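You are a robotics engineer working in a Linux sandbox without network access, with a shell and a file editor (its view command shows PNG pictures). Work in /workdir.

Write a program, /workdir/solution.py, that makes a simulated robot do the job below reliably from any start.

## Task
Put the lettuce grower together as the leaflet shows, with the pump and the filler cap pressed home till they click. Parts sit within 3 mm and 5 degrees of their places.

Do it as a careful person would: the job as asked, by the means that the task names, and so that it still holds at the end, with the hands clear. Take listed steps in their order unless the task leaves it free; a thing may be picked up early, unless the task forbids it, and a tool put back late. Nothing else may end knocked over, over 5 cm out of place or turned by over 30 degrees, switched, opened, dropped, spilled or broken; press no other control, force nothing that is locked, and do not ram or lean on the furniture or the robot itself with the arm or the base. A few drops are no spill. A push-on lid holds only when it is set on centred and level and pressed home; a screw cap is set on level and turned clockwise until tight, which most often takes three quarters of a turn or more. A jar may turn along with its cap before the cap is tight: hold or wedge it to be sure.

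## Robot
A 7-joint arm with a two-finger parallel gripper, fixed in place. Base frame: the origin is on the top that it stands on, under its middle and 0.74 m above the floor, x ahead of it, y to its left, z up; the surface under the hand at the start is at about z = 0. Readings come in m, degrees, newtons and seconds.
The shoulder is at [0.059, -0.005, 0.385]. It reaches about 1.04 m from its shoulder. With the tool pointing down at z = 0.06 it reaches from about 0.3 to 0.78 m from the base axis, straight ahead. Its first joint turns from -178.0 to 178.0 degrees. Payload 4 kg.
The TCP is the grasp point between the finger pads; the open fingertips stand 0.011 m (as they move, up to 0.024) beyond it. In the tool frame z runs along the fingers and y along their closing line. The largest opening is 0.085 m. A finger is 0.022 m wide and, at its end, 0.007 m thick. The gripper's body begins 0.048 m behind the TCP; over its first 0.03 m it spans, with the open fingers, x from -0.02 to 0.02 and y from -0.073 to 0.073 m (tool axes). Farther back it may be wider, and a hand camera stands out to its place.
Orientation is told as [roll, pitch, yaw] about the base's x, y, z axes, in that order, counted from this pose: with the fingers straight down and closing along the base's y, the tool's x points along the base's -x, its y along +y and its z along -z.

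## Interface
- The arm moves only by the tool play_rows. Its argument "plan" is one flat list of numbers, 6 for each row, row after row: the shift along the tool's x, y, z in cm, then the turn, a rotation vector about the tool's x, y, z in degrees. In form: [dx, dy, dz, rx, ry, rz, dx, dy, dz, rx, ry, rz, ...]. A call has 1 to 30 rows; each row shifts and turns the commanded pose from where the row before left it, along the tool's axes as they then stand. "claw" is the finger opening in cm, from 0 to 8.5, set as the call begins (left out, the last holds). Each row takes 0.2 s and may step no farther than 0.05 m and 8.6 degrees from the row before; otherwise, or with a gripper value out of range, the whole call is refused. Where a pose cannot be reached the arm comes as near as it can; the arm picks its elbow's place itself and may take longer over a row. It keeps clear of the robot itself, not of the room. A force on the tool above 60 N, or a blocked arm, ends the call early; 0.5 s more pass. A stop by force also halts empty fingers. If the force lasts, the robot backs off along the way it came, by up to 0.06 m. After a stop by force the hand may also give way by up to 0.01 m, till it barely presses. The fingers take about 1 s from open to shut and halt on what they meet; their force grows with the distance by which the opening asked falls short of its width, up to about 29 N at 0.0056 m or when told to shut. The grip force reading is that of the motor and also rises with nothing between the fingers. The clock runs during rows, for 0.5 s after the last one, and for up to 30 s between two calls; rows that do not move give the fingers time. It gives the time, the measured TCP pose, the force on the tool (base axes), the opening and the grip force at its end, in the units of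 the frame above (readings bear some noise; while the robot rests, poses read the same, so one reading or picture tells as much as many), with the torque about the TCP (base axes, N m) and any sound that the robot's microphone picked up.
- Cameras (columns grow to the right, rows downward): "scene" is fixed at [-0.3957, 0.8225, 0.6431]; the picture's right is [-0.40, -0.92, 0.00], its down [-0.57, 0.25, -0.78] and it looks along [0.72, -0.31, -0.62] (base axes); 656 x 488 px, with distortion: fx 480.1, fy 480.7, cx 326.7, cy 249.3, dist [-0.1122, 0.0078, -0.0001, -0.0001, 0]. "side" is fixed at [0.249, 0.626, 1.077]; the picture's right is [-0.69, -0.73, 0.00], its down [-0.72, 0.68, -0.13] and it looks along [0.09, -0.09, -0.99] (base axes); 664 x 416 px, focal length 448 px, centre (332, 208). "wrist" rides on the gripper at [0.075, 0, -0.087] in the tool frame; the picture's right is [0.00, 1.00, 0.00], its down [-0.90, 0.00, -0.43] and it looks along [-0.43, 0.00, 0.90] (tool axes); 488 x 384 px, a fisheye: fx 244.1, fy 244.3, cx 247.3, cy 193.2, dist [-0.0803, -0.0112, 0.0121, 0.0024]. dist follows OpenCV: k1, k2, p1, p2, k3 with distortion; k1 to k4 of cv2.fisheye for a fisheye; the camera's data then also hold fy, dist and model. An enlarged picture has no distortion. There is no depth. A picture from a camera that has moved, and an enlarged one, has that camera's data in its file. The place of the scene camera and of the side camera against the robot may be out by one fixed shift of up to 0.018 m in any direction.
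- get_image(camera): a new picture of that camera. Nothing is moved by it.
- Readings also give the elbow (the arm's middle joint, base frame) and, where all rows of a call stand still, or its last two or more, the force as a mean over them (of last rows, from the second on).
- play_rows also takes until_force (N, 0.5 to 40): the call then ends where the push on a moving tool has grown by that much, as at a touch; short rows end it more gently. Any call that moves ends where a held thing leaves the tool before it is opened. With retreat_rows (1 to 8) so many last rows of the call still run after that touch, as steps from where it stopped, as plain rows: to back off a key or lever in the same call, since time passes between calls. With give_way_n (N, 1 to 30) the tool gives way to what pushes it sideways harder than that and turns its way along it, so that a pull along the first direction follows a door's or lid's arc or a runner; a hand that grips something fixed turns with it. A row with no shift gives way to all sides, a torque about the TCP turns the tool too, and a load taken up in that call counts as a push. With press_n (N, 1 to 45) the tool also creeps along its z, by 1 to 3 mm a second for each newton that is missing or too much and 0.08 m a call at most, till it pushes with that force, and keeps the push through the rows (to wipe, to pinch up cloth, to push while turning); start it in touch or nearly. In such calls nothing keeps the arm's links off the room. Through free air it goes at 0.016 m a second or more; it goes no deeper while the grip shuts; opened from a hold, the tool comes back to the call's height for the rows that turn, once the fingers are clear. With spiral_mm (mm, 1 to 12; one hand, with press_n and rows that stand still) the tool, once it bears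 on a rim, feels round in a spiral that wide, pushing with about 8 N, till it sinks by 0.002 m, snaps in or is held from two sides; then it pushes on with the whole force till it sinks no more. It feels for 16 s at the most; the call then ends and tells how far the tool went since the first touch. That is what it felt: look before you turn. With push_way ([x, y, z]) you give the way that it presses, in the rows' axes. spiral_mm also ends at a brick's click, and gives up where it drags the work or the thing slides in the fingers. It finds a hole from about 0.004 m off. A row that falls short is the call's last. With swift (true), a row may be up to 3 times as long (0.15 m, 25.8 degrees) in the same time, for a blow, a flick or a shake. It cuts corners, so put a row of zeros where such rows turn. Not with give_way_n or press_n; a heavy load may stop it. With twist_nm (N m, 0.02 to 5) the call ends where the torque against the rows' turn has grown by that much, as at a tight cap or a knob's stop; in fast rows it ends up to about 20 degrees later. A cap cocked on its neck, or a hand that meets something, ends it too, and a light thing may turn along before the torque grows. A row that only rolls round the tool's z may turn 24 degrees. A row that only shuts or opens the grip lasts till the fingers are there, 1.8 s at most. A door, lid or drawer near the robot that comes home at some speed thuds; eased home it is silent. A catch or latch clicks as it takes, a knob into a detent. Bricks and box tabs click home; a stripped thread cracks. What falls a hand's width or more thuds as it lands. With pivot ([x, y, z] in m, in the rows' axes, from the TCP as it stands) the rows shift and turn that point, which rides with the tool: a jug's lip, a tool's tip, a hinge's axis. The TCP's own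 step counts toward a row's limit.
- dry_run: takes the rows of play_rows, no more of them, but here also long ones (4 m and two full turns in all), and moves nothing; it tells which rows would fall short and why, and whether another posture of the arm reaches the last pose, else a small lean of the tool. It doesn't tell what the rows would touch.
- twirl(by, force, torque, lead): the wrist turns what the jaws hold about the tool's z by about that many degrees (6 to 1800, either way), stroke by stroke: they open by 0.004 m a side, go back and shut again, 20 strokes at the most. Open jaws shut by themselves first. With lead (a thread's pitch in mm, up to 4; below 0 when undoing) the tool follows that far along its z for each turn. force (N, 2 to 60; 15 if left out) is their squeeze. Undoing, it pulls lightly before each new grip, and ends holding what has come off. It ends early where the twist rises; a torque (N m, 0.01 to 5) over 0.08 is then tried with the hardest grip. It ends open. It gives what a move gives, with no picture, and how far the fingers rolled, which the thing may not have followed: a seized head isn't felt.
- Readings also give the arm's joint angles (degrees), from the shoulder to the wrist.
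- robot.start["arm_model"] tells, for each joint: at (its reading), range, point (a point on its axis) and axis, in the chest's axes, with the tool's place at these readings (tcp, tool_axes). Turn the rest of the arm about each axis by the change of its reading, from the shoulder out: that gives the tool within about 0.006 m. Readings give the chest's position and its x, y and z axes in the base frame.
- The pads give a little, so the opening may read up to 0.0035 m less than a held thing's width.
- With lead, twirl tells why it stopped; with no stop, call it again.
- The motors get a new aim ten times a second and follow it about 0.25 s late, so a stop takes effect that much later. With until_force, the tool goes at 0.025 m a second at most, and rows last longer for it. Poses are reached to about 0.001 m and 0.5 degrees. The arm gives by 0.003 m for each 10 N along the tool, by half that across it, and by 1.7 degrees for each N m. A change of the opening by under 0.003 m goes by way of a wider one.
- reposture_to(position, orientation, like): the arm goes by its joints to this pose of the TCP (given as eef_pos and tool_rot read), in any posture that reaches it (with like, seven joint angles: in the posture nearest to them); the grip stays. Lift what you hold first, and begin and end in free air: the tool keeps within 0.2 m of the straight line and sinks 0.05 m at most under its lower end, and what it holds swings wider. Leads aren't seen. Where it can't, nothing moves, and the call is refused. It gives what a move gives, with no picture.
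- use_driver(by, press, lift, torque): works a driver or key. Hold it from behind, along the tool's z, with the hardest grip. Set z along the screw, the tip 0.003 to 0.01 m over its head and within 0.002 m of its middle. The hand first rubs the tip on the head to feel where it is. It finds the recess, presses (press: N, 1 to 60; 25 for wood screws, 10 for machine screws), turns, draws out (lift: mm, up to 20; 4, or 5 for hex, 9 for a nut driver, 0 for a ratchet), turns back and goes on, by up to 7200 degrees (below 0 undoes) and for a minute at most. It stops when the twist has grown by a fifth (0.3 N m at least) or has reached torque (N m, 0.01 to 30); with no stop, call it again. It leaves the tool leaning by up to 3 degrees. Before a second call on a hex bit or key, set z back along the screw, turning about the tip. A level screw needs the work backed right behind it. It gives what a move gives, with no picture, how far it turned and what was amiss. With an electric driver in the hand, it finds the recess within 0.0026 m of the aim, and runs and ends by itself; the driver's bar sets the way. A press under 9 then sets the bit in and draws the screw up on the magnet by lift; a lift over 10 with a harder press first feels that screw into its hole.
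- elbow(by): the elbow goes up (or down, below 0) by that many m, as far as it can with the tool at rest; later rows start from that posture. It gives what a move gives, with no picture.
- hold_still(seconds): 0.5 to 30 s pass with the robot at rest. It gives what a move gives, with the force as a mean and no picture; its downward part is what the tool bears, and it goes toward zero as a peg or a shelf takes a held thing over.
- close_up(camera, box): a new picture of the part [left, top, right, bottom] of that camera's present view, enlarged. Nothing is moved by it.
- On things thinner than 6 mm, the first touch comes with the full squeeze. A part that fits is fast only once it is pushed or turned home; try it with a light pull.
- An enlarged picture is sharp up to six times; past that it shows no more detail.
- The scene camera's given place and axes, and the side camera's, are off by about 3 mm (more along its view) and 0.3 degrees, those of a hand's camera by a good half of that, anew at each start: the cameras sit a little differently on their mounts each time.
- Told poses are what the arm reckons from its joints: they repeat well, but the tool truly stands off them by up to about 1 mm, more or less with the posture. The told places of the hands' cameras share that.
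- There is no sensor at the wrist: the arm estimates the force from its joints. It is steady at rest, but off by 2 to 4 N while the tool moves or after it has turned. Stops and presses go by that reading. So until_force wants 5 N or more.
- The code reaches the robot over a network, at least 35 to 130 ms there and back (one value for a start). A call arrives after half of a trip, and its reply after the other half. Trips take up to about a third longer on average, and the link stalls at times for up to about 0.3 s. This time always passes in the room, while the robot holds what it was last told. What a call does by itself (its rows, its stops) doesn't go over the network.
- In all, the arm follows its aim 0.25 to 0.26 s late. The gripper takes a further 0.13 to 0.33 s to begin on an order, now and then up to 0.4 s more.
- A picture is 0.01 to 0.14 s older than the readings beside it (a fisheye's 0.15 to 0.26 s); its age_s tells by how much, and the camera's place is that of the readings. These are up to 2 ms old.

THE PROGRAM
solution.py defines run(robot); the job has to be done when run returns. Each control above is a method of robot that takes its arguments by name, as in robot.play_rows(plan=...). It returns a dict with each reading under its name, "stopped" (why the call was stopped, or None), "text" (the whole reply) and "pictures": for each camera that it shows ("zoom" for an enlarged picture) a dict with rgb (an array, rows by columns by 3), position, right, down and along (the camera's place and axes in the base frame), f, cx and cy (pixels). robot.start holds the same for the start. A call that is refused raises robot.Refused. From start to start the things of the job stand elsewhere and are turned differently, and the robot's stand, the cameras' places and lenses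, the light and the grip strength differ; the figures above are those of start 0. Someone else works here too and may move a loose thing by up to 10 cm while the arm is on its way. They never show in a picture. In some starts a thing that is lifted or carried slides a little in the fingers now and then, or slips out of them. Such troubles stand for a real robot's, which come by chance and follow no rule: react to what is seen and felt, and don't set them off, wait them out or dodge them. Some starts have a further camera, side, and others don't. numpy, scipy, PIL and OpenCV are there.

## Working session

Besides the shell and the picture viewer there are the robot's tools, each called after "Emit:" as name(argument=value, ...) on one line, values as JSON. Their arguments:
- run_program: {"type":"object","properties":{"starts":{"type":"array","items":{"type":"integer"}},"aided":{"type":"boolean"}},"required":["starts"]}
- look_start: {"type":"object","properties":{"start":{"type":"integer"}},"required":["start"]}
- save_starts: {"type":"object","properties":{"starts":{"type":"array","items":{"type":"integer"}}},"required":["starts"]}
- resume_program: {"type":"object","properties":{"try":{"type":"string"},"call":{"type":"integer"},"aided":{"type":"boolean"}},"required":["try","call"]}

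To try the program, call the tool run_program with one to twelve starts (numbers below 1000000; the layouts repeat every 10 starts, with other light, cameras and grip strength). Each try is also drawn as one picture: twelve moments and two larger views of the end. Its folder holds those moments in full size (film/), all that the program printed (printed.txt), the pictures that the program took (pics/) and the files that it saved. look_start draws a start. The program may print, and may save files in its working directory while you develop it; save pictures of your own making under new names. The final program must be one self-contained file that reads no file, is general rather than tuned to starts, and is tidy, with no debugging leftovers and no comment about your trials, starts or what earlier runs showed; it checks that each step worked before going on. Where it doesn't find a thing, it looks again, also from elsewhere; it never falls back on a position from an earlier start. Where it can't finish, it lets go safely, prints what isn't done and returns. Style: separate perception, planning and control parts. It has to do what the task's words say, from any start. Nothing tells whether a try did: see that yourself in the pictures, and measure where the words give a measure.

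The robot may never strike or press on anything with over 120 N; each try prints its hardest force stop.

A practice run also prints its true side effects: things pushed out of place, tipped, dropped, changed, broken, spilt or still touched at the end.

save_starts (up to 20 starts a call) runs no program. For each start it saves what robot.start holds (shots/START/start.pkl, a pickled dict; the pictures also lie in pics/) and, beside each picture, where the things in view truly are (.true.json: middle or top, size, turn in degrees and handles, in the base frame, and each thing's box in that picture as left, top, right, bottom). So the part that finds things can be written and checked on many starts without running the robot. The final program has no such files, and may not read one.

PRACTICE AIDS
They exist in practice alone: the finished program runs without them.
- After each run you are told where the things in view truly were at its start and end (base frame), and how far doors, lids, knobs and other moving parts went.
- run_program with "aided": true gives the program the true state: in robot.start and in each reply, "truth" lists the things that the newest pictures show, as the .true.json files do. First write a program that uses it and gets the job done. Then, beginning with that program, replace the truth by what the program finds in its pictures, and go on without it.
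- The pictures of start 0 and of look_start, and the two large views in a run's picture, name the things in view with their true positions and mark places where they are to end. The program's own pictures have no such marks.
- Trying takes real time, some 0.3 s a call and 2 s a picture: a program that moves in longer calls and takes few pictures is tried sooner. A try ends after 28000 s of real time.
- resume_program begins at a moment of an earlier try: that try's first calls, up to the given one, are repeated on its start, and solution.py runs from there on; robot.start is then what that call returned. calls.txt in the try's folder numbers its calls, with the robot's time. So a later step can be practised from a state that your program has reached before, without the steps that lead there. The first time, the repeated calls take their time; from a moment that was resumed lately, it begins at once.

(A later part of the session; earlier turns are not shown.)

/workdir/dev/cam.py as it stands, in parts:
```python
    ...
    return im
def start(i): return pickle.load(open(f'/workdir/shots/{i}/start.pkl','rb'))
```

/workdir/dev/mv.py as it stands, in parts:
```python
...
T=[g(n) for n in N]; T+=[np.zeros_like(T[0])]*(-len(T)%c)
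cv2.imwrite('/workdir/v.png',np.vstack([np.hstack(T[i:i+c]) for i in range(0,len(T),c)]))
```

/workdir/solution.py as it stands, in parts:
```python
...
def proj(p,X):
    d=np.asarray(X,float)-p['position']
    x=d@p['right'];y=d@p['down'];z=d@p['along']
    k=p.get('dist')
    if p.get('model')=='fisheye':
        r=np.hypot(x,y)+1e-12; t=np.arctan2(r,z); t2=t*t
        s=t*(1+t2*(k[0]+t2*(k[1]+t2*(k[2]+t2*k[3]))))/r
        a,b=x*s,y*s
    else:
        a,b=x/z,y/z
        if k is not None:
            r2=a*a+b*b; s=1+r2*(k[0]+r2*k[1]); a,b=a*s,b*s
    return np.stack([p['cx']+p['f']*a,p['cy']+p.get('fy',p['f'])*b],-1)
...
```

```bash
cd /workdir
mkdir -p src; cat > src/a_kit.py <<'E'
"""Assembles the lettuce grower in the order of its leaflet.

The file has four parts: geometry and the kit's shapes, perception (wrist
camera), planning (grips, postures, paths) and control (moves and the job).
Lengths are in mm, angles in degrees and poses in the base frame unless noted.
"""
import itertools
from dataclasses import dataclass, field

import cv2
import numpy as np
from scipy.spatial.transform import Rotation


# =============================================================================
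# Geometry
# =============================================================================

UP = np.array([0.0, 0.0, 1.0])
FINGERS_DOWN = np.diag([-1.0, 1.0, -1.0])


def rotation(vector):
    return Rotation.from_rotvec(vector, degrees=True).as_matrix()


def rotation_vector(matrix):
    return Rotation.from_matrix(matrix).as_rotvec(degrees=True)


def unit(vectors):
    return vectors / (np.linalg.norm(vectors, axis=-1, keepdims=True) + 1e-12)


def wrap(angle, period=360.0):
    return (angle + period / 2) % period - period / 2


def ramp(values, low, high):
    return np.clip((values - low) / (high - low), 0.0, 1.0)


class Pose:
    """A rigid placement: axes R (as columns) and origin p."""

    def __init__(self, R=np.eye(3), p=(0, 0, 0)):
        self.R = np.array(R, float)
        self.p = np.array(p, float)

    @staticmethod
    def level(x, y, z, yaw=0.0):
        return Pose(rotation(yaw * UP), (x, y, z))

    def __matmul__(self, other):
        return Pose(self.R @ other.R, self.apply(other.p))

    def apply(self, points):
        return np.asarray(points, float) @ self.R.T + self.p

    def inverse(self):
        return Pose(self.R.T, -self.p @ self.R)

    def moved(self, shift):
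        return Pose(self.R, self.p + shift)

    def at_height(self, z):
        return Pose(self.R, (self.p[0], self.p[1], z))

    def nudged(self, frame, twist):
        """This pose, shifted by twist[:3] and turned by twist[3:] in the given frame."""
        return frame @ Pose(rotation(twist[3:]), twist[:3]) @ frame.inverse() @ self

    def apart(self, other):
        """The distance and the angle to another pose."""
        return (np.linalg.norm(self.p - other.p),
                np.linalg.norm(rotation_vector(self.R.T @ other.R)))

    @property
    def yaw(self):
        return np.degrees(np.arctan2(-self.R[0, 1], self.R[1, 1]))

    @property
    def tilt(self):
        return np.degrees(np.arccos(np.clip(self.R[2, 2], -1, 1)))


def hand_axes(yaw, lean=0.0):
    """Tool axes; a positive lean tips the fingers away from the camera's side."""
    return rotation(yaw * UP) @ rotation([0, -lean, 0]) @ FINGERS_DOWN


class Boxes:
    """A set of oriented boxes, for clearance and line-of-sight tests."""

    def __init__(self, R, centre, half):
        self.R, self.centre, self.half = R, centre, half

    @staticmethod
    def of(extents):
        """Boxes from rows of (x0, x1, y0, y1, z0, z1)."""
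        ends = np.array(extents, float).reshape(-1, 3, 2)
        return Boxes(np.tile(np.eye(3), (len(ends), 1, 1)), ends.mean(2),
                     np.abs(ends[..., 1] - ends[..., 0]) / 2)

    def at(self, pose):
        return Boxes(pose.R @ self.R, pose.apply(self.centre), self.half)

    def __add__(self, other):
        return Boxes(np.concatenate([self.R, other.R]),
                     np.concatenate([self.centre, other.centre]),
                     np.concatenate([self.half, other.half]))

    def lowest(self):
        return (self.centre[:, 2] - (np.abs(self.R[:, 2]) * self.half).sum(1)).min()

    def gap(self, other, enough=60.0):
        """The least separation from the other boxes (negative where they overlap)."""
        offset = other.centre[None] - self.centre[:, None]
        bulk = np.linalg.norm(self.half, axis=1)[:, None] + np.linalg.norm(other.half, axis=1)
        i, j = np.nonzero(np.linalg.norm(offset, axis=2) < bulk + enough)
        if not len(i):
            return enough
        a, b = self.R[i].transpose(0, 2, 1), other.R[j].transpose(0, 2, 1)
        crossed = np.cross(a[:, :, None], b[:, None]).reshape(-1, 9, 3)
        crossed = unit(crossed) * (np.linalg.norm(crossed, axis=2, keepdims=True) > 1e-3)
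        axes = np.concatenate([a, b, crossed], axis=1)
        gaps = (np.abs(axes @ offset[i, j][..., None])
                - np.abs(axes @ self.R[i]) @ self.half[i][..., None]
                - np.abs(axes @ other.R[j]) @ other.half[j][..., None])[..., 0]
        gaps[~axes.any(2)] = -np.inf
        return min(enough, gaps.max(1).min())

    def hide(self, eye, points):
        """Which of the points have a box between them and the eye."""
        hidden = np.zeros(len(points), bool)
        rays = points - eye
        for R, centre, half in zip(self.R, self.centre, self.half):
            origin, way = (eye - centre) @ R, rays @ R + 1e-9
            a, b = (-half - origin) / way, (half - origin) / way
            enter, leave = np.minimum(a, b).max(1), np.maximum(a, b).min(1)
            hidden |= (enter < leave) & (enter < 1) & (leave > 0)
        return hidden


NO_BOXES = Boxes.of([])


# =============================================================================
# The robot's hand and stand, and the kit
# =============================================================================

MAX_OPENING = 85.0
CAMERA_IN_HAND = np.array([75.0, 0.0, -87.0])
MAST_AXIS, MAST_RADIUS = np.array([-55.0, 175.0]), 32.0
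STAND = Boxes.of([(-92, 122, -122, 222, 60, 102), (-88, -22, 142, 208, 0, 700),
                  (-10, 130, -70, 70, 0, 450)])
BOARD_TOP = 12.0


def fingertip(width):
    """How far the fingertips stand beyond the TCP at this opening."""
    return 24.0 - 57.2 + np.sqrt(57.2 ** 2 - (width / 2 - 4.6) ** 2)


def finger_boxes(width):
    """The fingers and the palm, in the tool frame."""
    half, tip = width / 2, fingertip(width)
    boxes = [(-37, 37, -38, 38, -100, -65)]
    for side in (-1, 1):
        boxes += [(-11, 11, side * half, side * (half + 7.5), tip - 38, tip),
                  (-14, 14, side * (half + 1), side * (half + 16), tip - 48, tip - 20),
                  (-20, 20, side * (half + 1), side * min(half + 36, 73), tip - 72, tip - 40),
                  (-20, 20, side * half / 2, side * (half / 2 + 55), -95, tip - 60)]
    return Boxes.of(boxes)


def hand_boxes(width):
    """The whole hand with its wrist and camera, in the tool frame."""
    return finger_boxes(width) + Boxes.of([(-43, 43, -45, 45, -320, -95),
                                           (35, 98, -45, 45, -160, -85)])


def circle(radius, z, x=0.0):
    angle = np.linspace(0, 2 * np.pi, 48, endpoint=False)
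    return np.stack([x + radius * np.cos(angle), radius * np.sin(angle), np.full(48, z)], 1)


def oblong(half_x, half_y, radius, z, x=0.0, y=0.0):
    corners = []
    for quarter, (sx, sy) in enumerate([(1, 1), (-1, 1), (-1, -1), (1, -1)]):
        angle = (quarter + np.linspace(0, 1, 7)) * np.pi / 2
        corners.append(np.stack([x + sx * (half_x - radius) + radius * np.cos(angle),
                                 y + sy * (half_y - radius) + radius * np.sin(angle),
                                 np.full(7, z)], 1))
    return np.vstack(corners)


# Cues weigh the logarithms of red, green and blue; each is higher inside an outline than outside.
BLUER, GREENER, PALER = (-1, 0, 1), (-1, 1.6, -0.6), (0, 0, 1)
DARKER, DULLER, BROWNER = (-0.33, -0.33, -0.33), (-1, 0, 0), (0.5, -1, -0.5)
ANY_EDGE = None


class Outline:
    """A convex feature whose silhouette shows as an edge of the given cue."""

    def __init__(self, cue, *curves):
        self.cue = cue
        self.points = np.vstack(curves)


@dataclass(eq=False)
class Kind:
    """A kind of part, described in its own frame: origin at its foot, z up."""
    name: str
    colour: str
    size: tuple                 # half length, half width and height of its main body
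    outlines: list
    solid: Boxes
    period: float = 0.0         # the turn after which it looks the same; 0 if it is round
    width: float = 0.0          # its width between the fingers
    pinch: tuple = (0, 0, 0)    # where the fingertips end
    grip_yaws: tuple = ()       # yaws of the hand against the part, if it is not round
    leans: tuple = (0, 10, 18, 25, -15, -25)
    entry: float = 0.0          # how far its foot goes past the mouth of its place
    clicks: bool = False


HOLES = (42.0, -28.0, -98.0)
SOCKET_Y = 75.0

TANK = Kind(
    "tank", "white", (140, 62, 78), period=360,
    outlines=[Outline(PALER, oblong(140, 62, 18, 78)),
              Outline(DARKER, oblong(137, 59, 15, 78)),
              Outline(PALER, oblong(17, 13, 4, 71, y=SOCKET_Y)),
              Outline(BLUER, circle(24.5, 17, x=98), circle(24.5, 4, x=98))],
    solid=Boxes.of([(-140, 140, 58, 62, 0, 76), (-140, 140, -62, -58, 0, 76),
                    (136, 140, -62, 62, 0, 76), (-140, -136, -62, 62, 0, 76),
                    (-17, 17, 62, 88, 0, 70)]))
DECK = Kind(
    "deck", "grey", (140, 62, 10), period=360,
    outlines=[Outline(DULLER, oblong(140, 62, 18, 10), oblong(140, 62, 18, 8)),
              Outline(GREENER, oblong(27.5, 2.5, 1, 30, 7, -43), oblong(29, 3.8, 2, 28.5, 7, -43),
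                      oblong(29, 3.8, 2, 10, 7, -43))]
    + [Outline(ANY_EDGE, circle(18.5, 10, x=x)) for x in HOLES],
    solid=Boxes.of([(-140, 140, -62, 62, 0, 9), (-22, 36, -47, -39, 9, 30),
                    (92, 118, -13, 13, 9, 24)]),
    width=8, pinch=(7, -43, 12.5), grip_yaws=(180, 0), leans=(0, 10, -10), entry=8)
HOOD = Kind(
    "hood", "white", (112, 22, 25), period=360,
    outlines=[Outline(PALER, oblong(112, 22.2, 9, 25)),
              Outline(ANY_EDGE, oblong(16, 12, 3, 24.5, y=SOCKET_Y))]
    + [Outline(DARKER, oblong(1.4, 11.6, 1.3, 25.2, x=12.5 * (i + 0.5))) for i in range(-8, 8)],
    solid=Boxes.of([(-115, 115, -25, 25, 0, 24), (-17, 17, 25, 88, 0, 24)]),
    width=34, pinch=(0, 38, 3), grip_yaws=(90, -90), leans=(0, 10, -10), entry=21)
POST = Kind(
    "post", "metal", (12, 8, 220), period=180,
    outlines=[Outline(ANY_EDGE, oblong(12, 8, 1, 0), oblong(12, 8, 1, 220))],
    solid=Boxes.of([(-12, 12, -8, 8, 0, 220)]),
    width=16, pinch=(0, 0, 168), grip_yaws=(0, 180), leans=(25, 32, 39, 45), entry=51)
PUMP = Kind(
    "pump", "blue", (19.7, 19.7, 36),
    outlines=[Outline(BLUER, circle(19.7, 0), circle(19.7, 33), circle(17, 36))],
    solid=Boxes.of([(-20, 20, -20, 20, 0, 36), (-5, 5, -5, 5, 36, 48)]),
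    width=40, pinch=(0, 0, 18), leans=(0, 10), entry=9, clicks=True)
CAP = Kind(
    "filler cap", "blue", (17.2, 17.2, 16),
    outlines=[Outline(BLUER, circle(17.2, 0), circle(17.2, 15), circle(16.2, 16))],
    solid=Boxes.of([(-17, 17, -17, 17, 0, 16)]),
    width=35, pinch=(0, 0, 3.5), leans=(0, 10, 18), entry=12, clicks=True)
BASKET = Kind(
    "basket", "green", (24.3, 24.3, 54.5),
    outlines=[Outline(GREENER, circle(24.3, 41), circle(24.3, 42.7), circle(20, 54.5))],
    solid=Boxes.of([(-17, 17, -17, 17, 0, 39), (-24, 24, -24, 24, 39, 42),
                    (-20, 20, -20, 20, 42, 54)]),
    width=40, pinch=(0, 0, 44.5), entry=38)
POD = Kind(
    "pod", "brown", (14.8, 14.8, 62),
    outlines=[Outline(BROWNER, circle(9.5, 0), circle(14.8, 49), circle(14.8, 62))],
    solid=Boxes.of([(-15, 15, -15, 15, 0, 62)]),
    width=30, pinch=(0, 0, 52.5), entry=51)
DOME = Kind(
    "dome", "milky", (23.6, 23.6, 37.2),
    outlines=[Outline(PALER, circle(22, 37.2)),
              Outline(ANY_EDGE, circle(23.6, 0), circle(23.6, 33.7), circle(22, 37.2))],
    solid=Boxes.of([(-24, 24, -24, 24, 0, 37)]),
    width=48, pinch=(0, 0, 15.5), entry=12)

KIT = {TANK: 1, PUMP: 1, DECK: 1, CAP: 1, BASKET: 3, POD: 3, DOME: 3, POST: 1, HOOD: 1}

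# The board's rail and, behind it, the room that the leaflet on its easel may take (tank frame).
BEHIND_TANK = Boxes.of([(-450, 450, 102, 120, -12, 28), (-400, 400, 140, 450, -12, 50),
                        (-400, 400, 185, 450, -12, 140), (-400, 400, 225, 450, -12, 262)])

E
cat > src/b_perception.py <<'E'

# =============================================================================
# Perception
# =============================================================================

class View:
    """One picture of the wrist camera, with the state of the hand when it was taken."""

    def __init__(self, picture, tool, width, mount):
        self.picture, self.tool, self.mount = picture, tool, mount
        axes = np.stack([picture["right"], picture["down"], picture["along"]], 1)
        self.told = Pose(axes, 1000 * np.asarray(picture["position"]))
        self.focal = picture["f"]
        self.fisheye = picture.get("model") == "fisheye"
        self.rgb = cv2.GaussianBlur(np.asarray(picture["rgb"], np.float32), (0, 0), 0.8)
        self.log = np.log(self.rgb + 25)
        self.blockers = finger_boxes(width).at(tool)

    @property
    def mount_frame(self):
        return Pose(self.tool.R, self.told.p)

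    @property
    def camera(self):
        return self.told.nudged(self.mount_frame, self.mount)

    def project(self, points):
        x, y, z = np.moveaxis(self.camera.inverse().apply(points), -1, 0)
        if self.fisheye:
            radius = np.hypot(x, y) + 1e-9
            angle = np.minimum(np.arctan2(radius, z), 1.4)
            scale = angle * np.polyval([*self.picture["dist"][3::-1], 1], angle ** 2) / radius
        else:
            scale = 1 / np.maximum(z, 1.0)
        return np.stack([self.picture["cx"] - 0.5 + self.focal * x * scale,
                         self.picture["cy"] - 0.5
                         + self.picture.get("fy", self.focal) * y * scale], -1)

    def frames(self, points):
        """Which of the points fall within the picture."""
        pixels = self.project(points)
        size = np.array(self.rgb.shape[1::-1])
        inside = ((pixels > 3) & (pixels < size - 4)).all(-1)
        if self.fisheye:
            inside &= np.linalg.norm(pixels - size / 2, axis=-1) < 0.48 * size.max()
        return inside

    def sees(self, points, others=NO_BOXES):
        seen = self.frames(points)
        seen[seen] = ~(self.blockers + others).hide(self.camera.p, points[seen])
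        return seen

    def sample(self, image, points):
        """The image's values at a two-dimensional array of points in space."""
        return read_pixels(image, self.project(points))


def read_pixels(image, pixels):
    pixels = pixels.astype(np.float32)
    return cv2.remap(image, pixels[..., 0], pixels[..., 1], cv2.INTER_LINEAR,
                     borderMode=cv2.BORDER_REPLICATE)


@dataclass(eq=False)
class Sighting:
    """A fitted pose and how well the pictures bear it out."""
    pose: Pose
    support: float = 0.0        # share of the visible outline that lies on an edge
    firmness: float = 0.0       # the same share, for the motion that the edges show least
    seen: float = 0.0           # share of the outline that is in view
    mount: np.ndarray = field(default_factory=lambda: np.zeros(6))

    def good(self, support=0.6):
        return self.support >= support and self.firmness >= support / 2 and self.seen >= 0.15


def silhouette(outline, pose, view, others):
    """Visible points on an outline's silhouette, their outward normals and their share."""
    eye = view.camera.p
    points = pose.apply(outline.points)
    sight = unit(points - eye)
    axis = unit(sight.mean(0))
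    across = unit(np.cross(axis, view.told.R[:, 0]))
    flat = sight @ np.stack([across, np.cross(axis, across)], 1)
    flat /= np.maximum(sight @ axis, 0.05)[:, None]
    hull = cv2.convexHull(flat.astype(np.float32), returnPoints=False)[:, 0]
    loop = np.append(hull, hull[0])
    chords = np.linalg.norm(np.diff(sight[loop], axis=0), axis=1)
    arc = np.append(0, np.cumsum(chords + 1e-9))
    count = int(np.clip(arc[-1] * view.focal / 4, 8, 160))
    stations = (np.arange(count) + 0.5) * arc[-1] / count
    side = np.searchsorted(arc, stations) - 1
    start, end = points[loop[side]], points[loop[side + 1]]
    spots = start + (end - start) * ((stations - arc[side]) / np.diff(arc)[side])[:, None]
    normals = unit(np.cross(end - start, spots - eye))
    normals *= -np.sign(normals @ axis)[:, None]
    margin = 2.5 * np.linalg.norm(spots - eye, axis=1, keepdims=True) / min(view.focal, 300)
    seen = view.sees(spots + margin * normals, others) & view.sees(spots - margin * normals, others)
    return spots[seen], normals[seen], count


def edge_strength(change, cue):
    """How strongly a change of colour, taken from outside to inside, answers a cue."""
    if cue is not ANY_EDGE:
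        return change @ np.array(cue, np.float32)
    shade = change.mean(-1, keepdims=True)
    return np.sqrt(shade[..., 0] ** 2 + 3 * ((change - shade) ** 2).sum(-1))


def find_edges(view, spots, normals, cue, reach):
    """Looks along the normals for edges.

    Gives their offsets in pixels (nan where there is none) and the rate at which
    each spot's image moves along its normal as the spot moves in space.
    """
    pixels = view.project(spots)
    rates = np.stack([view.project(spots + 0.1 * step) - pixels for step in np.eye(3)], 2) * 10
    along = unit((rates @ np.cross(normals, spots - view.camera.p)[..., None])[..., 0])
    outward = np.stack([along[:, 1], -along[:, 0]], 1)
    gradient = (outward[:, None] @ rates)[:, 0]
    sign = np.sign((gradient * normals).sum(1))[:, None]
    outward, gradient = outward * sign, gradient * sign
    span = max(2.5, reach * np.median(np.linalg.norm(gradient, axis=1)))
    steps = np.arange(-np.ceil(span) - 1.5, np.ceil(span) + 1.6, 0.5)
    lines = pixels[:, None] + steps[:, None] * outward[:, None]
    profile = sum(read_pixels(view.log, lines + shift * along[:, None])
                  for shift in (-1.5, 0, 1.5)) / 3
    strength = edge_strength(profile[:, :-4] - profile[:, 4:], cue)
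    steps = steps[2:-2]
    before, peak, after = strength[:, :-2], strength[:, 1:-1], strength[:, 2:]
    merit = np.where((peak >= before) & (peak > after) & (peak > 0.045), peak, 0)
    merit = merit * np.exp(-0.5 * (steps[1:-1] / span) ** 2)
    best = (np.arange(len(spots)), merit.argmax(1))
    curve = np.minimum((before - 2 * peak + after)[best], -1e-6)
    offsets = steps[1:-1][best[1]] + 0.25 * (before - after)[best] / curve
    return np.where(merit[best] > 0, offsets, np.nan), gradient


def twist_rates(gradient, spots, frame):
    """The image motion of the spots for each of a frame's three shifts and three turns."""
    return np.hstack([gradient @ frame.R,
                      np.radians(np.cross(spots - frame.p, gradient) @ frame.R)])


ON_A_LEVEL = (10, 10, 0, 0, 0, 10)
MOUNT_PLAY = (2.5, 2.5, 2.5, 0.2, 0.2, 0.2)


def fit(outlines, pose, views, play=ON_A_LEVEL, frame=None, others=NO_BOXES,
        reaches=(4, 2.5, 1.5, 1.5), mount_play=(0,) * 6):
    """Moves a pose till its outlines lie on the pictures' edges.

    play tells how far it is expected to shift and turn in the frame, and
    mount_play how far the camera may sit off its told place on the hand.
    """
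    frame = frame or pose
    spread = np.array([*play, *mount_play], float)
    free = spread > 0
    stiffness = np.diag(1 / spread[free] ** 2)
    change, fitted = np.zeros(12), pose
    for reach in reaches:
        offsets, rates, slack, total = [], [], [], 0
        for view, outline in itertools.product(views, outlines):
            spots, normals, count = silhouette(outline, fitted, view, others)
            total += count
            if len(spots) < 3:
                continue
            offset, gradient = find_edges(view, spots, normals, outline.cue, reach)
            rate = np.hstack([twist_rates(gradient, spots, frame),
                              -twist_rates(gradient, spots, view.mount_frame)])
            offsets.append(offset - rate[:, 6:] @ change[6:])
            rates.append(rate[:, free])
            slack.append(np.maximum(1.0, 0.55 * np.linalg.norm(gradient, axis=1)))
        if not offsets:
            return Sighting(pose)
        offsets, rates, slack = np.concatenate(offsets), np.vstack(rates), np.concatenate(slack)
        found, offsets = np.isfinite(offsets), np.nan_to_num(offsets)
        step = np.zeros(free.sum())
        for _ in range(5):
            miss = (offsets - rates @ step) / slack
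            weight = found / (1 + (miss / (0.6 * reach)) ** 2) ** 2 / slack ** 2
            step = np.linalg.solve(rates.T @ (rates * weight[:, None]) + stiffness,
                                   rates.T @ (weight * offsets) - stiffness @ change[free])
        change[free] += step
        fitted = pose.nudged(frame, change[:6])
    on_edge = found & (np.abs(offsets - rates @ step) < slack)
    rates = rates / slack[:, None]
    shown = rates[on_edge].T @ rates[on_edge]
    firmness = np.linalg.eigvals(np.linalg.solve(rates.T @ rates + stiffness, shown + stiffness))
    return Sighting(fitted, on_edge.mean(), firmness.real.min(), len(offsets) / total, change[6:])


def twist_grid(*axes):
    """Every combination of six ranges, each given as (limit, step) or as 0."""
    ranges = [np.arange(-(a[0] // a[1]), a[0] // a[1] + 1) * a[1] if a else [0.0] for a in axes]
    return np.array(list(itertools.product(*ranges)), float)


def sweep(outlines, pose, views, twists, frame=None, others=NO_BOXES, depth=2.0):
    """The contrast across the outlines, from 0 to 1, for each trial twist of a pose."""
    frame = frame or pose
    turns = frame.R @ rotation(twists[:, 3:])
    origins = frame.apply(twists[:, :3])[:, None]
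    score, count = np.zeros(len(twists)), 1
    for view, outline in itertools.product(views, outlines):
        spots, normals, _ = silhouette(outline, pose, view, others)
        if len(spots) < 3:
            continue
        spots, normals = spots[::2], normals[::2]
        inner, outer = (
            view.sample(view.log, frame.inverse().apply(spots + way * normals)
                        @ turns.transpose(0, 2, 1) + origins) for way in (-depth, depth))
        score += np.tanh(edge_strength(inner - outer, outline.cue) / 0.25).sum(1)
        count += len(spots)
    return score / count


def free_turn(kind, value):
    return value if kind.period else 0


def locate(kind, pose, views, span=10, turn=8, others=NO_BOXES):
    """Finds a standing part within a few mm and degrees of a pose."""
    twists = twist_grid((span, 2), (span, 2), 0, 0, 0, free_turn(kind, (turn, 1.5)))
    best = twists[sweep(kind.outlines[:5], pose, views, twists, others=others).argmax()]
    return fit(kind.outlines, pose.nudged(pose, best), views, others=others,
               play=(10, 10, 0, 0, 0, free_turn(kind, 10)))


def colour_map(view, colour):
    """How well each pixel matches the colour of a kind of part, from 0 to 1."""
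    red, green, blue = np.moveaxis(np.log(view.rgb + 4), -1, 0)
    u, v, light = green - red, blue - red, (red + green) / 2
    wood = (np.abs(u + 0.27) < 0.15) & (v < -0.5) & (light > 3.5)
    light = light - (np.median(light[wood]) if wood.any() else 4.8)
    plain = ramp(v, -0.58, -0.42) * ramp(u, 0.18, 0.08) * ramp(v, 0.2, 0.08)
    if colour == "blue":
        return ramp(v, -0.05, 0.2) * ramp(u - v, 0.1, -0.05)
    if colour == "green":
        return ramp(u, 0.0, 0.2) * ramp(u - v, 0.3, 0.6)
    if colour == "brown":
        return ramp(light, -0.3, -0.7) * ramp(u, -0.12, -0.25)
    if colour == "grey":
        return plain * ramp(light, 0.3, -0.1)
    return plain * ramp(light, -0.9, -0.4)


class Map:
    """A grid of cells on a level plane."""

    def __init__(self, centre, half_span, z, cell):
        self.cell = cell
        ticks = np.arange(-half_span, half_span + cell / 2, cell)
        x, y = np.meshgrid(centre[0] + ticks, centre[1] + ticks)
        self.points = np.stack([x, y, np.full_like(x, z)], -1)

    def seen_in(self, view):
        return view.sees(self.points.reshape(-1, 3)).reshape(self.points.shape[:2])

    def peaks(self, score, spacing, count, least):
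        size = 2 * int(spacing / self.cell) + 1
        tops = (score >= cv2.dilate(score, np.ones((size, size), np.uint8))) & (score > least)
        cells = np.argwhere(tops)
        return [tuple(cell) for cell in cells[np.argsort(-score[tops])[:count]]]


def footprint_kernel(kind, cell, yaw):
    """A pattern that answers to a part's colour within its footprint but not around it."""
    half_x, half_y = kind.size[:2]
    reach = int((np.hypot(half_x, half_y) + 25) / cell)
    x, y = np.meshgrid(*[np.arange(-reach, reach + 1) * cell] * 2)
    if kind.period:
        c, s = np.cos(np.radians(yaw)), np.sin(np.radians(yaw))
        outside = np.maximum(np.abs(c * x + s * y) - half_x, np.abs(c * y - s * x) - half_y)
    else:
        outside = np.hypot(x, y) - half_x
    body, border = outside < 0, (outside > 5) & (outside < 20)
    return (body / body.sum() - border / border.sum()).astype(np.float32)


def coloured_candidates(kind, views, centre, half_span, foot):
    """Rough poses at which a patch has the part's colour and footprint."""
    top_only = kind.period or kind is DOME
    plane = Map(centre, half_span, foot + kind.size[2] * (1 if top_only else 0.6), cell=4)
    seen = [plane.seen_in(view) for view in views]
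    match = sum(view.sample(colour_map(view, kind.colour), plane.points) * mask
                for view, mask in zip(views, seen)) / np.maximum(sum(seen), 1)
    yaws = np.arange(0, 180, 6) if kind.period else [0]
    scores = np.stack([cv2.filter2D(match.astype(np.float32), -1, footprint_kernel(kind, 4, yaw))
                       for yaw in yaws])
    cells = plane.peaks(scores.max(0), kind.size[1], KIT[kind] + 4, least=0.15)
    return [Pose.level(*plane.points[cell][:2], foot, yaws[scores[:, cell[0], cell[1]].argmax()] + flip)
            for cell in cells for flip in ((0, 180) if kind.period else (0,))]


def upright_bar_candidates(kind, views, centre, half_span, foot):
    """Rough poses at which every picture shows two upright edges a post's width apart."""
    plane = Map(centre, half_span, foot, cell=3)
    heights = np.linspace(0.25, 0.95, 8) * kind.size[2]
    total, count = 0, 0
    for view in views:
        sideways = unit(np.cross(plane.points - view.camera.p, UP))
        sides = []
        for offset in (-10.5, 10.5):
            line = plane.points + offset * sideways
            sides.append([np.tanh(edge_strength(
                view.sample(view.log, line + z * UP - 3 * sideways)
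                - view.sample(view.log, line + z * UP + 3 * sideways), ANY_EDGE) / 0.15)
                for z in heights])
        for z, left, right in zip(heights, *sides):
            seen = Map(centre, half_span, foot + z, cell=3).seen_in(view)
            total, count = total + np.minimum(left, right) * seen, count + seen
    score = (total / (count + 4)).astype(np.float32)
    return [Pose.level(*plane.points[cell][:2], foot, yaw)
            for cell in plane.peaks(score, 20, 8, least=0.25) for yaw in (0, 45, 90, 135)]


def colour_share(kind, pose, views):
    """How much of the part's inside has its colour."""
    if kind.colour == "metal":
        return 1.0
    inside = pose.apply(np.vstack([oblong(0.7 * kind.size[0], 0.7 * kind.size[1], 0.7 * kind.size[1],
                                          kind.size[2])]))
    shares = [view.sample(colour_map(view, kind.colour), inside[None])[0][view.sees(inside)]
              for view in views]
    shares = np.concatenate(shares)
    return shares.mean() if len(shares) else 0.0


def search(kind, views, centre, half_span, foot=BOARD_TOP, others=NO_BOXES):
    """Every sighting of a standing part of this kind in a square of the table, best first."""
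    candidates = upright_bar_candidates if kind.colour == "metal" else coloured_candidates
    sightings = [locate(kind, pose, views, turn=22 if kind is POST else 6, others=others)
                 for pose in candidates(kind, views, centre, half_span, foot)]
    kept = []
    for sighting in sorted(sightings, key=lambda s: -s.support):
        if all(sighting.pose.apart(k.pose)[0] > 1.5 * kind.size[1] for k in kept):
            kept.append(sighting)
    return kept

E
cat > build.sh <<'E'
#!/bin/sh
cd /workdir
cat src/a_kit.py src/b_perception.py src/c_planning.py src/d_control.py > solution.py
if [ -n "$1" ]; then cat dev/$1.py >> solution.py; fi
python3 -m py_compile solution.py
E
chmod +x build.sh; touch src/c_planning.py src/d_control.py
cat > dev/lib.py <<'E'
import sys,pickle,time,json
src=''.join(open(f'/workdir/src/{n}.py').read() for n in('a_kit','b_perception','c_planning','d_control'))
open('/tmp/sol_mod.py','w').write(src); sys.path.insert(0,'/tmp')
from sol_mod import *
import sol_mod as S
np.set_printoptions(precision=1,suppress=True,linewidth=160)
def toolpose(pos,rot): return Pose(Rotation.from_euler('xyz',rot,degrees=True).as_matrix()@FINGERS_DOWN,np.array(pos)*1000)
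def oldview(p,mount): return View(p,toolpose(*p['tool'][:2]),p['tool'][2]*1000,mount)
def overlay(view,items,size=488,crop=None):
    im=np.ascontiguousarray(np.asarray(view.picture['rgb'])[...,::-1]); im=np.clip((im/255.)**0.7*255,0,255).astype(np.uint8)
    x0,y0,w=0,0,max(im.shape[:2])
    if crop is not None:
        c=view.project(crop[0]); w=2*crop[1]*view.focal/np.linalg.norm(crop[0]-view.camera.p); x0,y0=c[0]-w/2,c[1]-w/2
    k=size/w
    im=cv2.warpAffine(im,np.array([[k,0,-x0*k],[0,k,-y0*k]]),(size,size),flags=cv2.INTER_CUBIC)
    for it in items:
        outs,pose=it[:2]; others=it[2] if len(it)>2 else NO_BOXES
        for o in outs:
            sp,n,_=silhouette(o,pose,view,others)
            if len(sp)<3: continue
            off,g=find_edges(view,sp,n,o.cue,1.5)
            ok=np.abs(np.nan_to_num(off,nan=99))<np.maximum(1,0.55*np.linalg.norm(g,axis=1))
            for u,gd in zip((view.project(sp)-[x0,y0])*k,ok): cv2.circle(im,tuple(int(round(t)) for t in u),1 if size>300 else 0,(255,255,0) if gd else (255,0,255),-1)
    return im
def mont(T,c=3,out='/workdir/v.png'):
    T=T+[np.zeros_like(T[0])]*(-len(T)%c)
    cv2.imwrite(out,np.vstack([np.hstack(T[i:i+c]) for i in range(0,len(T),c)]))
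def label(im,t): cv2.putText(im,t,(3,14),0,0.45,(0,255,255)); return im
def fmt(s): return f'({s.pose.p[0]:.1f},{s.pose.p[1]:.1f},{s.pose.p[2]:.1f} y{s.pose.yaw:.1f}) s{s.support:.2f} f{s.firmness:.2f} v{s.seen:.2f}'
E
cat > dev/t1.py <<'E'
from lib import *
a=pickle.load(open('../runs/005_start0/log.pkl','rb'));b=pickle.load(open('../runs/004_start0/log.pkl','rb'))
mount=np.zeros(6)
V=[oldview(b[k],mount) for k in('survey0','survey1')]
t=time.time(); r=search(TANK,V,(300,300),600); print([fmt(s) for s in r],time.time()-t)
W=[oldview(a[k],mount) for k in('tank90','tank0','tank-90')]
s=fit(TANK.outlines,r[0].pose,W,mount_play=MOUNT_PLAY,reaches=(6,4,2.5,1.5,1.5)); print(fmt(s),s.mount.round(2)); mount+=s.mount
print(pickle.load(open('cam0.pkl','rb')))
V+=W
items=[]
for k in KIT:
    t=time.time(); r=search(k,V,s.pose.p,560); print(k.name,round(time.time()-t,1))
    for x in r[:KIT[k]+2]: print('   ',fmt(x),round(colour_share(k,x.pose,V),2))
    items+=[(k.outlines,x.pose) for x in r[:KIT[k]]]
mont([overlay(v,items,680) for v in V[:2]],2)
E
cd dev; python3 t1.py
```

```text
['(322.7,406.4,12.0 y179.9) s0.69 f0.69 v1.00', '(532.9,151.3,12.0 y-46.5) s0.21 f0.14 v0.78', '(718.5,-242.5,12.0 y-42.1) s0.20 f0.08 v0.33', '(438.7,206.0,12.0 y10.5) s0.19 f0.17 v0.92', '(249.4,49.0,12.0 y122.4) s0.18 f0.11 v0.45'] 1.046919822692871
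(322.1,407.6,12.0 y-179.9) s0.85 f0.73 v1.00 [ 0.5  1.   1.7 -0.1 -0.  -0. ]
{'cx': np.float64(0.1380062759362763), 'cy': np.float64(1.8050018059698056), 'cz': np.float64(1.9251265848987802), 'ra': np.float64(1.1540501537167243), 'rb': np.float64(1.4302325122527397), 'rc': np.float64(-0.04600006643437167)}
tank 2.7
    (322.1,407.6,12.0 y-179.9) s0.81 f0.80 v1.00 0.86
    (609.1,68.8,12.0 y-46.9) s0.25 f0.18 v0.26 0.92
    (437.7,205.1,12.0 y-171.5) s0.17 f0.18 v0.69 0.94
pump 0.5
    (217.5,546.1,12.0 y-0.0) s0.50 f0.48 v0.97 0.98
    (298.6,554.7,12.0 y-0.0) s0.26 f0.16 v1.00 0.32
    (518.4,-124.9,12.0 y-0.0) s0.07 f0.03 v0.39 0.13
deck 2.6
    (88.5,447.4,12.0 y-89.7) s0.75 f0.65 v0.69 0.86
    (648.1,41.7,12.0 y127.8) s0.31 f0.28 v0.28 0.48
    (198.9,81.7,12.0 y-118.8) s0.25 f0.16 v0.56 0.42
filler cap 0.5
    (296.7,547.3,12.0 y-0.0) s0.64 f0.56 v1.00 1.0
    (212.2,556.7,12.0 y-0.0) s0.38 f0.29 v1.00 0.97
    (529.5,-143.4,12.0 y-0.0) s0.17 f0.14 v0.38 0.21
basket 0.5
    (519.4,353.8,12.0 y-0.0) s0.69 f0.62 v1.00 1.0
    (677.6,355.2,12.0 y-0.0) s0.67 f0.52 v1.00 0.92
    (598.3,354.6,12.0 y-0.0) s0.67 f0.50 v1.00 1.0
    (827.4,497.3,12.0 y-0.0) s0.43 f0.44 v0.37 0.84
    (52.4,435.4,12.0 y-0.0) s0.16 f0.14 v0.57 0.25
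pod 0.6
    (678.0,444.3,12.0 y-0.0) s0.84 f0.66 v0.91 0.48
    (516.7,443.4,12.0 y-0.0) s0.80 f0.70 v1.00 0.59
    (599.6,444.1,12.0 y-0.0) s0.77 f0.57 v0.95 0.52
    (131.4,108.2,12.0 y-0.0) s0.46 f0.38 v0.29 0.98
    (-32.0,218.7,12.0 y-0.0) s0.33 f0.31 v0.16 0.98
dome 0.8
    (484.3,553.3,12.0 y-0.0) s0.53 f0.50 v0.71 0.92
    (567.8,553.5,12.0 y-0.0) s0.52 f0.48 v0.92 0.85
    (399.8,551.6,12.0 y-0.0) s0.51 f0.44 v1.00 0.97
    (167.9,-15.4,12.0 y-0.0) s0.47 f0.40 v0.20 0.94
    (-87.9,541.1,12.0 y-0.0) s0.38 f0.32 v0.41 0.78
post 9.0
    (685.7,553.4,12.0 y2.5) s0.69 f0.31 v0.44 1.0
    (697.7,560.9,12.0 y66.1) s0.60 f0.45 v0.40 1.0
    (667.9,444.4,12.0 y27.1) s0.49 f0.31 v0.52 1.0
hood 4.6
    (-91.3,454.6,12.0 y-91.2) s0.22 f0.05 v0.53 1.0
    (675.9,79.7,12.0 y133.1) s0.20 f0.14 v0.21 0.89
    (589.8,171.3,12.0 y133.2) s0.20 f0.13 v0.35 0.94
```

View /workdir/v.png

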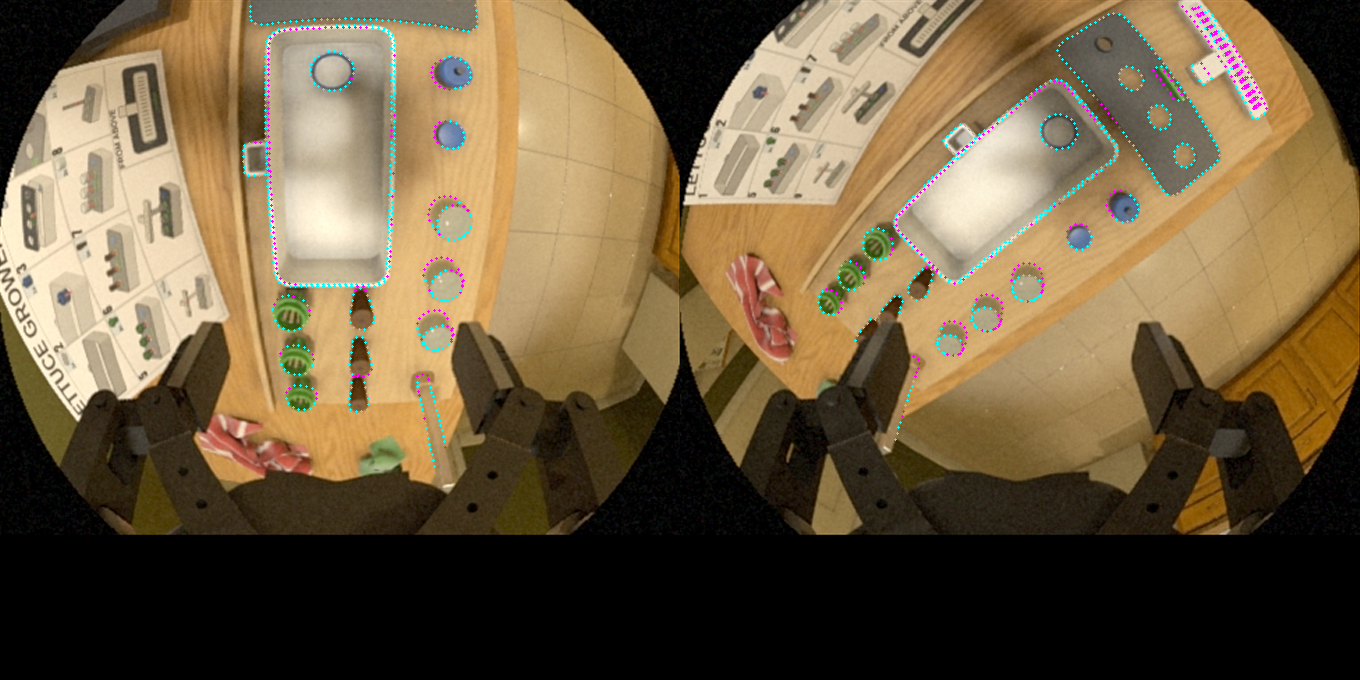

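```bash
cd /workdir; df -h . | tail -1; ls runs/010_start0 runs/010_start0/pics | head -20; head -c 600 runs/010_start0/calls.txt; cd dev; python3 - <<'E'
from lib import *
T=[]
for i in (0,2,9,6,3,8):
    s=pickle.load(open(f'/workdir/shots/{i}/start.pkl','rb')); p=s['pictures']['scene']
    import cam
    im=np.ascontiguousarray(p['rgb'][...,::-1]); im=np.clip((im/255.)**0.6*255,0,255).astype(np.uint8)
    for z in np.arange(0.1,0.9,0.1):
        X=np.array([-0.055,0.175,z])
        if (X-p['position'])@p['along']<0.1: continue
        u=cam.project(p,X).astype(int); cv2.circle(im,tuple(map(int,u)),3,(255,0,255),-1); cv2.putText(im,f'{z:.1f}',tuple(map(int,u+5)),0,0.5,(0,255,255))
    T.append(cv2.resize(im,(440,330),interpolation=cv2.INTER_AREA))
mont(T)
E
```

```text
/dev/vda        252G  1.9G   80G   3% /
runs/010_start0:
calls.txt
film
film.png
log.pkl
pics
printed.txt
solution.py

runs/010_start0/pics:
399_wrist.json
399_wrist.png
405_wrist.json
405_wrist.png
406_zoom.json
406_zoom.png
410_wrist.json
410_wrist.png
411_zoom.json
411_zoom.png
1 2.7 s play_rows
2 5.2 s reposture_to
3 6.0 s play_rows
4 7.7 s play_rows
5 9.0 s play_rows
6 10.1 s play_rows
7 10.2 s get_image
8 10.2 s get_image
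9 10.3 s get_image
10 10.4 s close_up
11 11.9 s play_rows
12 13.3 s play_rows
13 13.4 s get_image
14 13.4 s close_up
15 14.6 s play_rows
16 15.9 s play_rows
17 17.5 s play_rows
18 18.4 s play_rows
19 18.5 s get_image
20 18.6 s close_up
21 18.6 s get_image
22 18.7 s get_image
23 22.7 s play_rows
24 24.0 s play_rows
25 25.4 s play_rows
26 25.4 s get_image
27 25.5 s close_up
28 25.6 s get_image
29 25.6 s get_image
30 27.0 s play_rows
31 28.2 s play_
```

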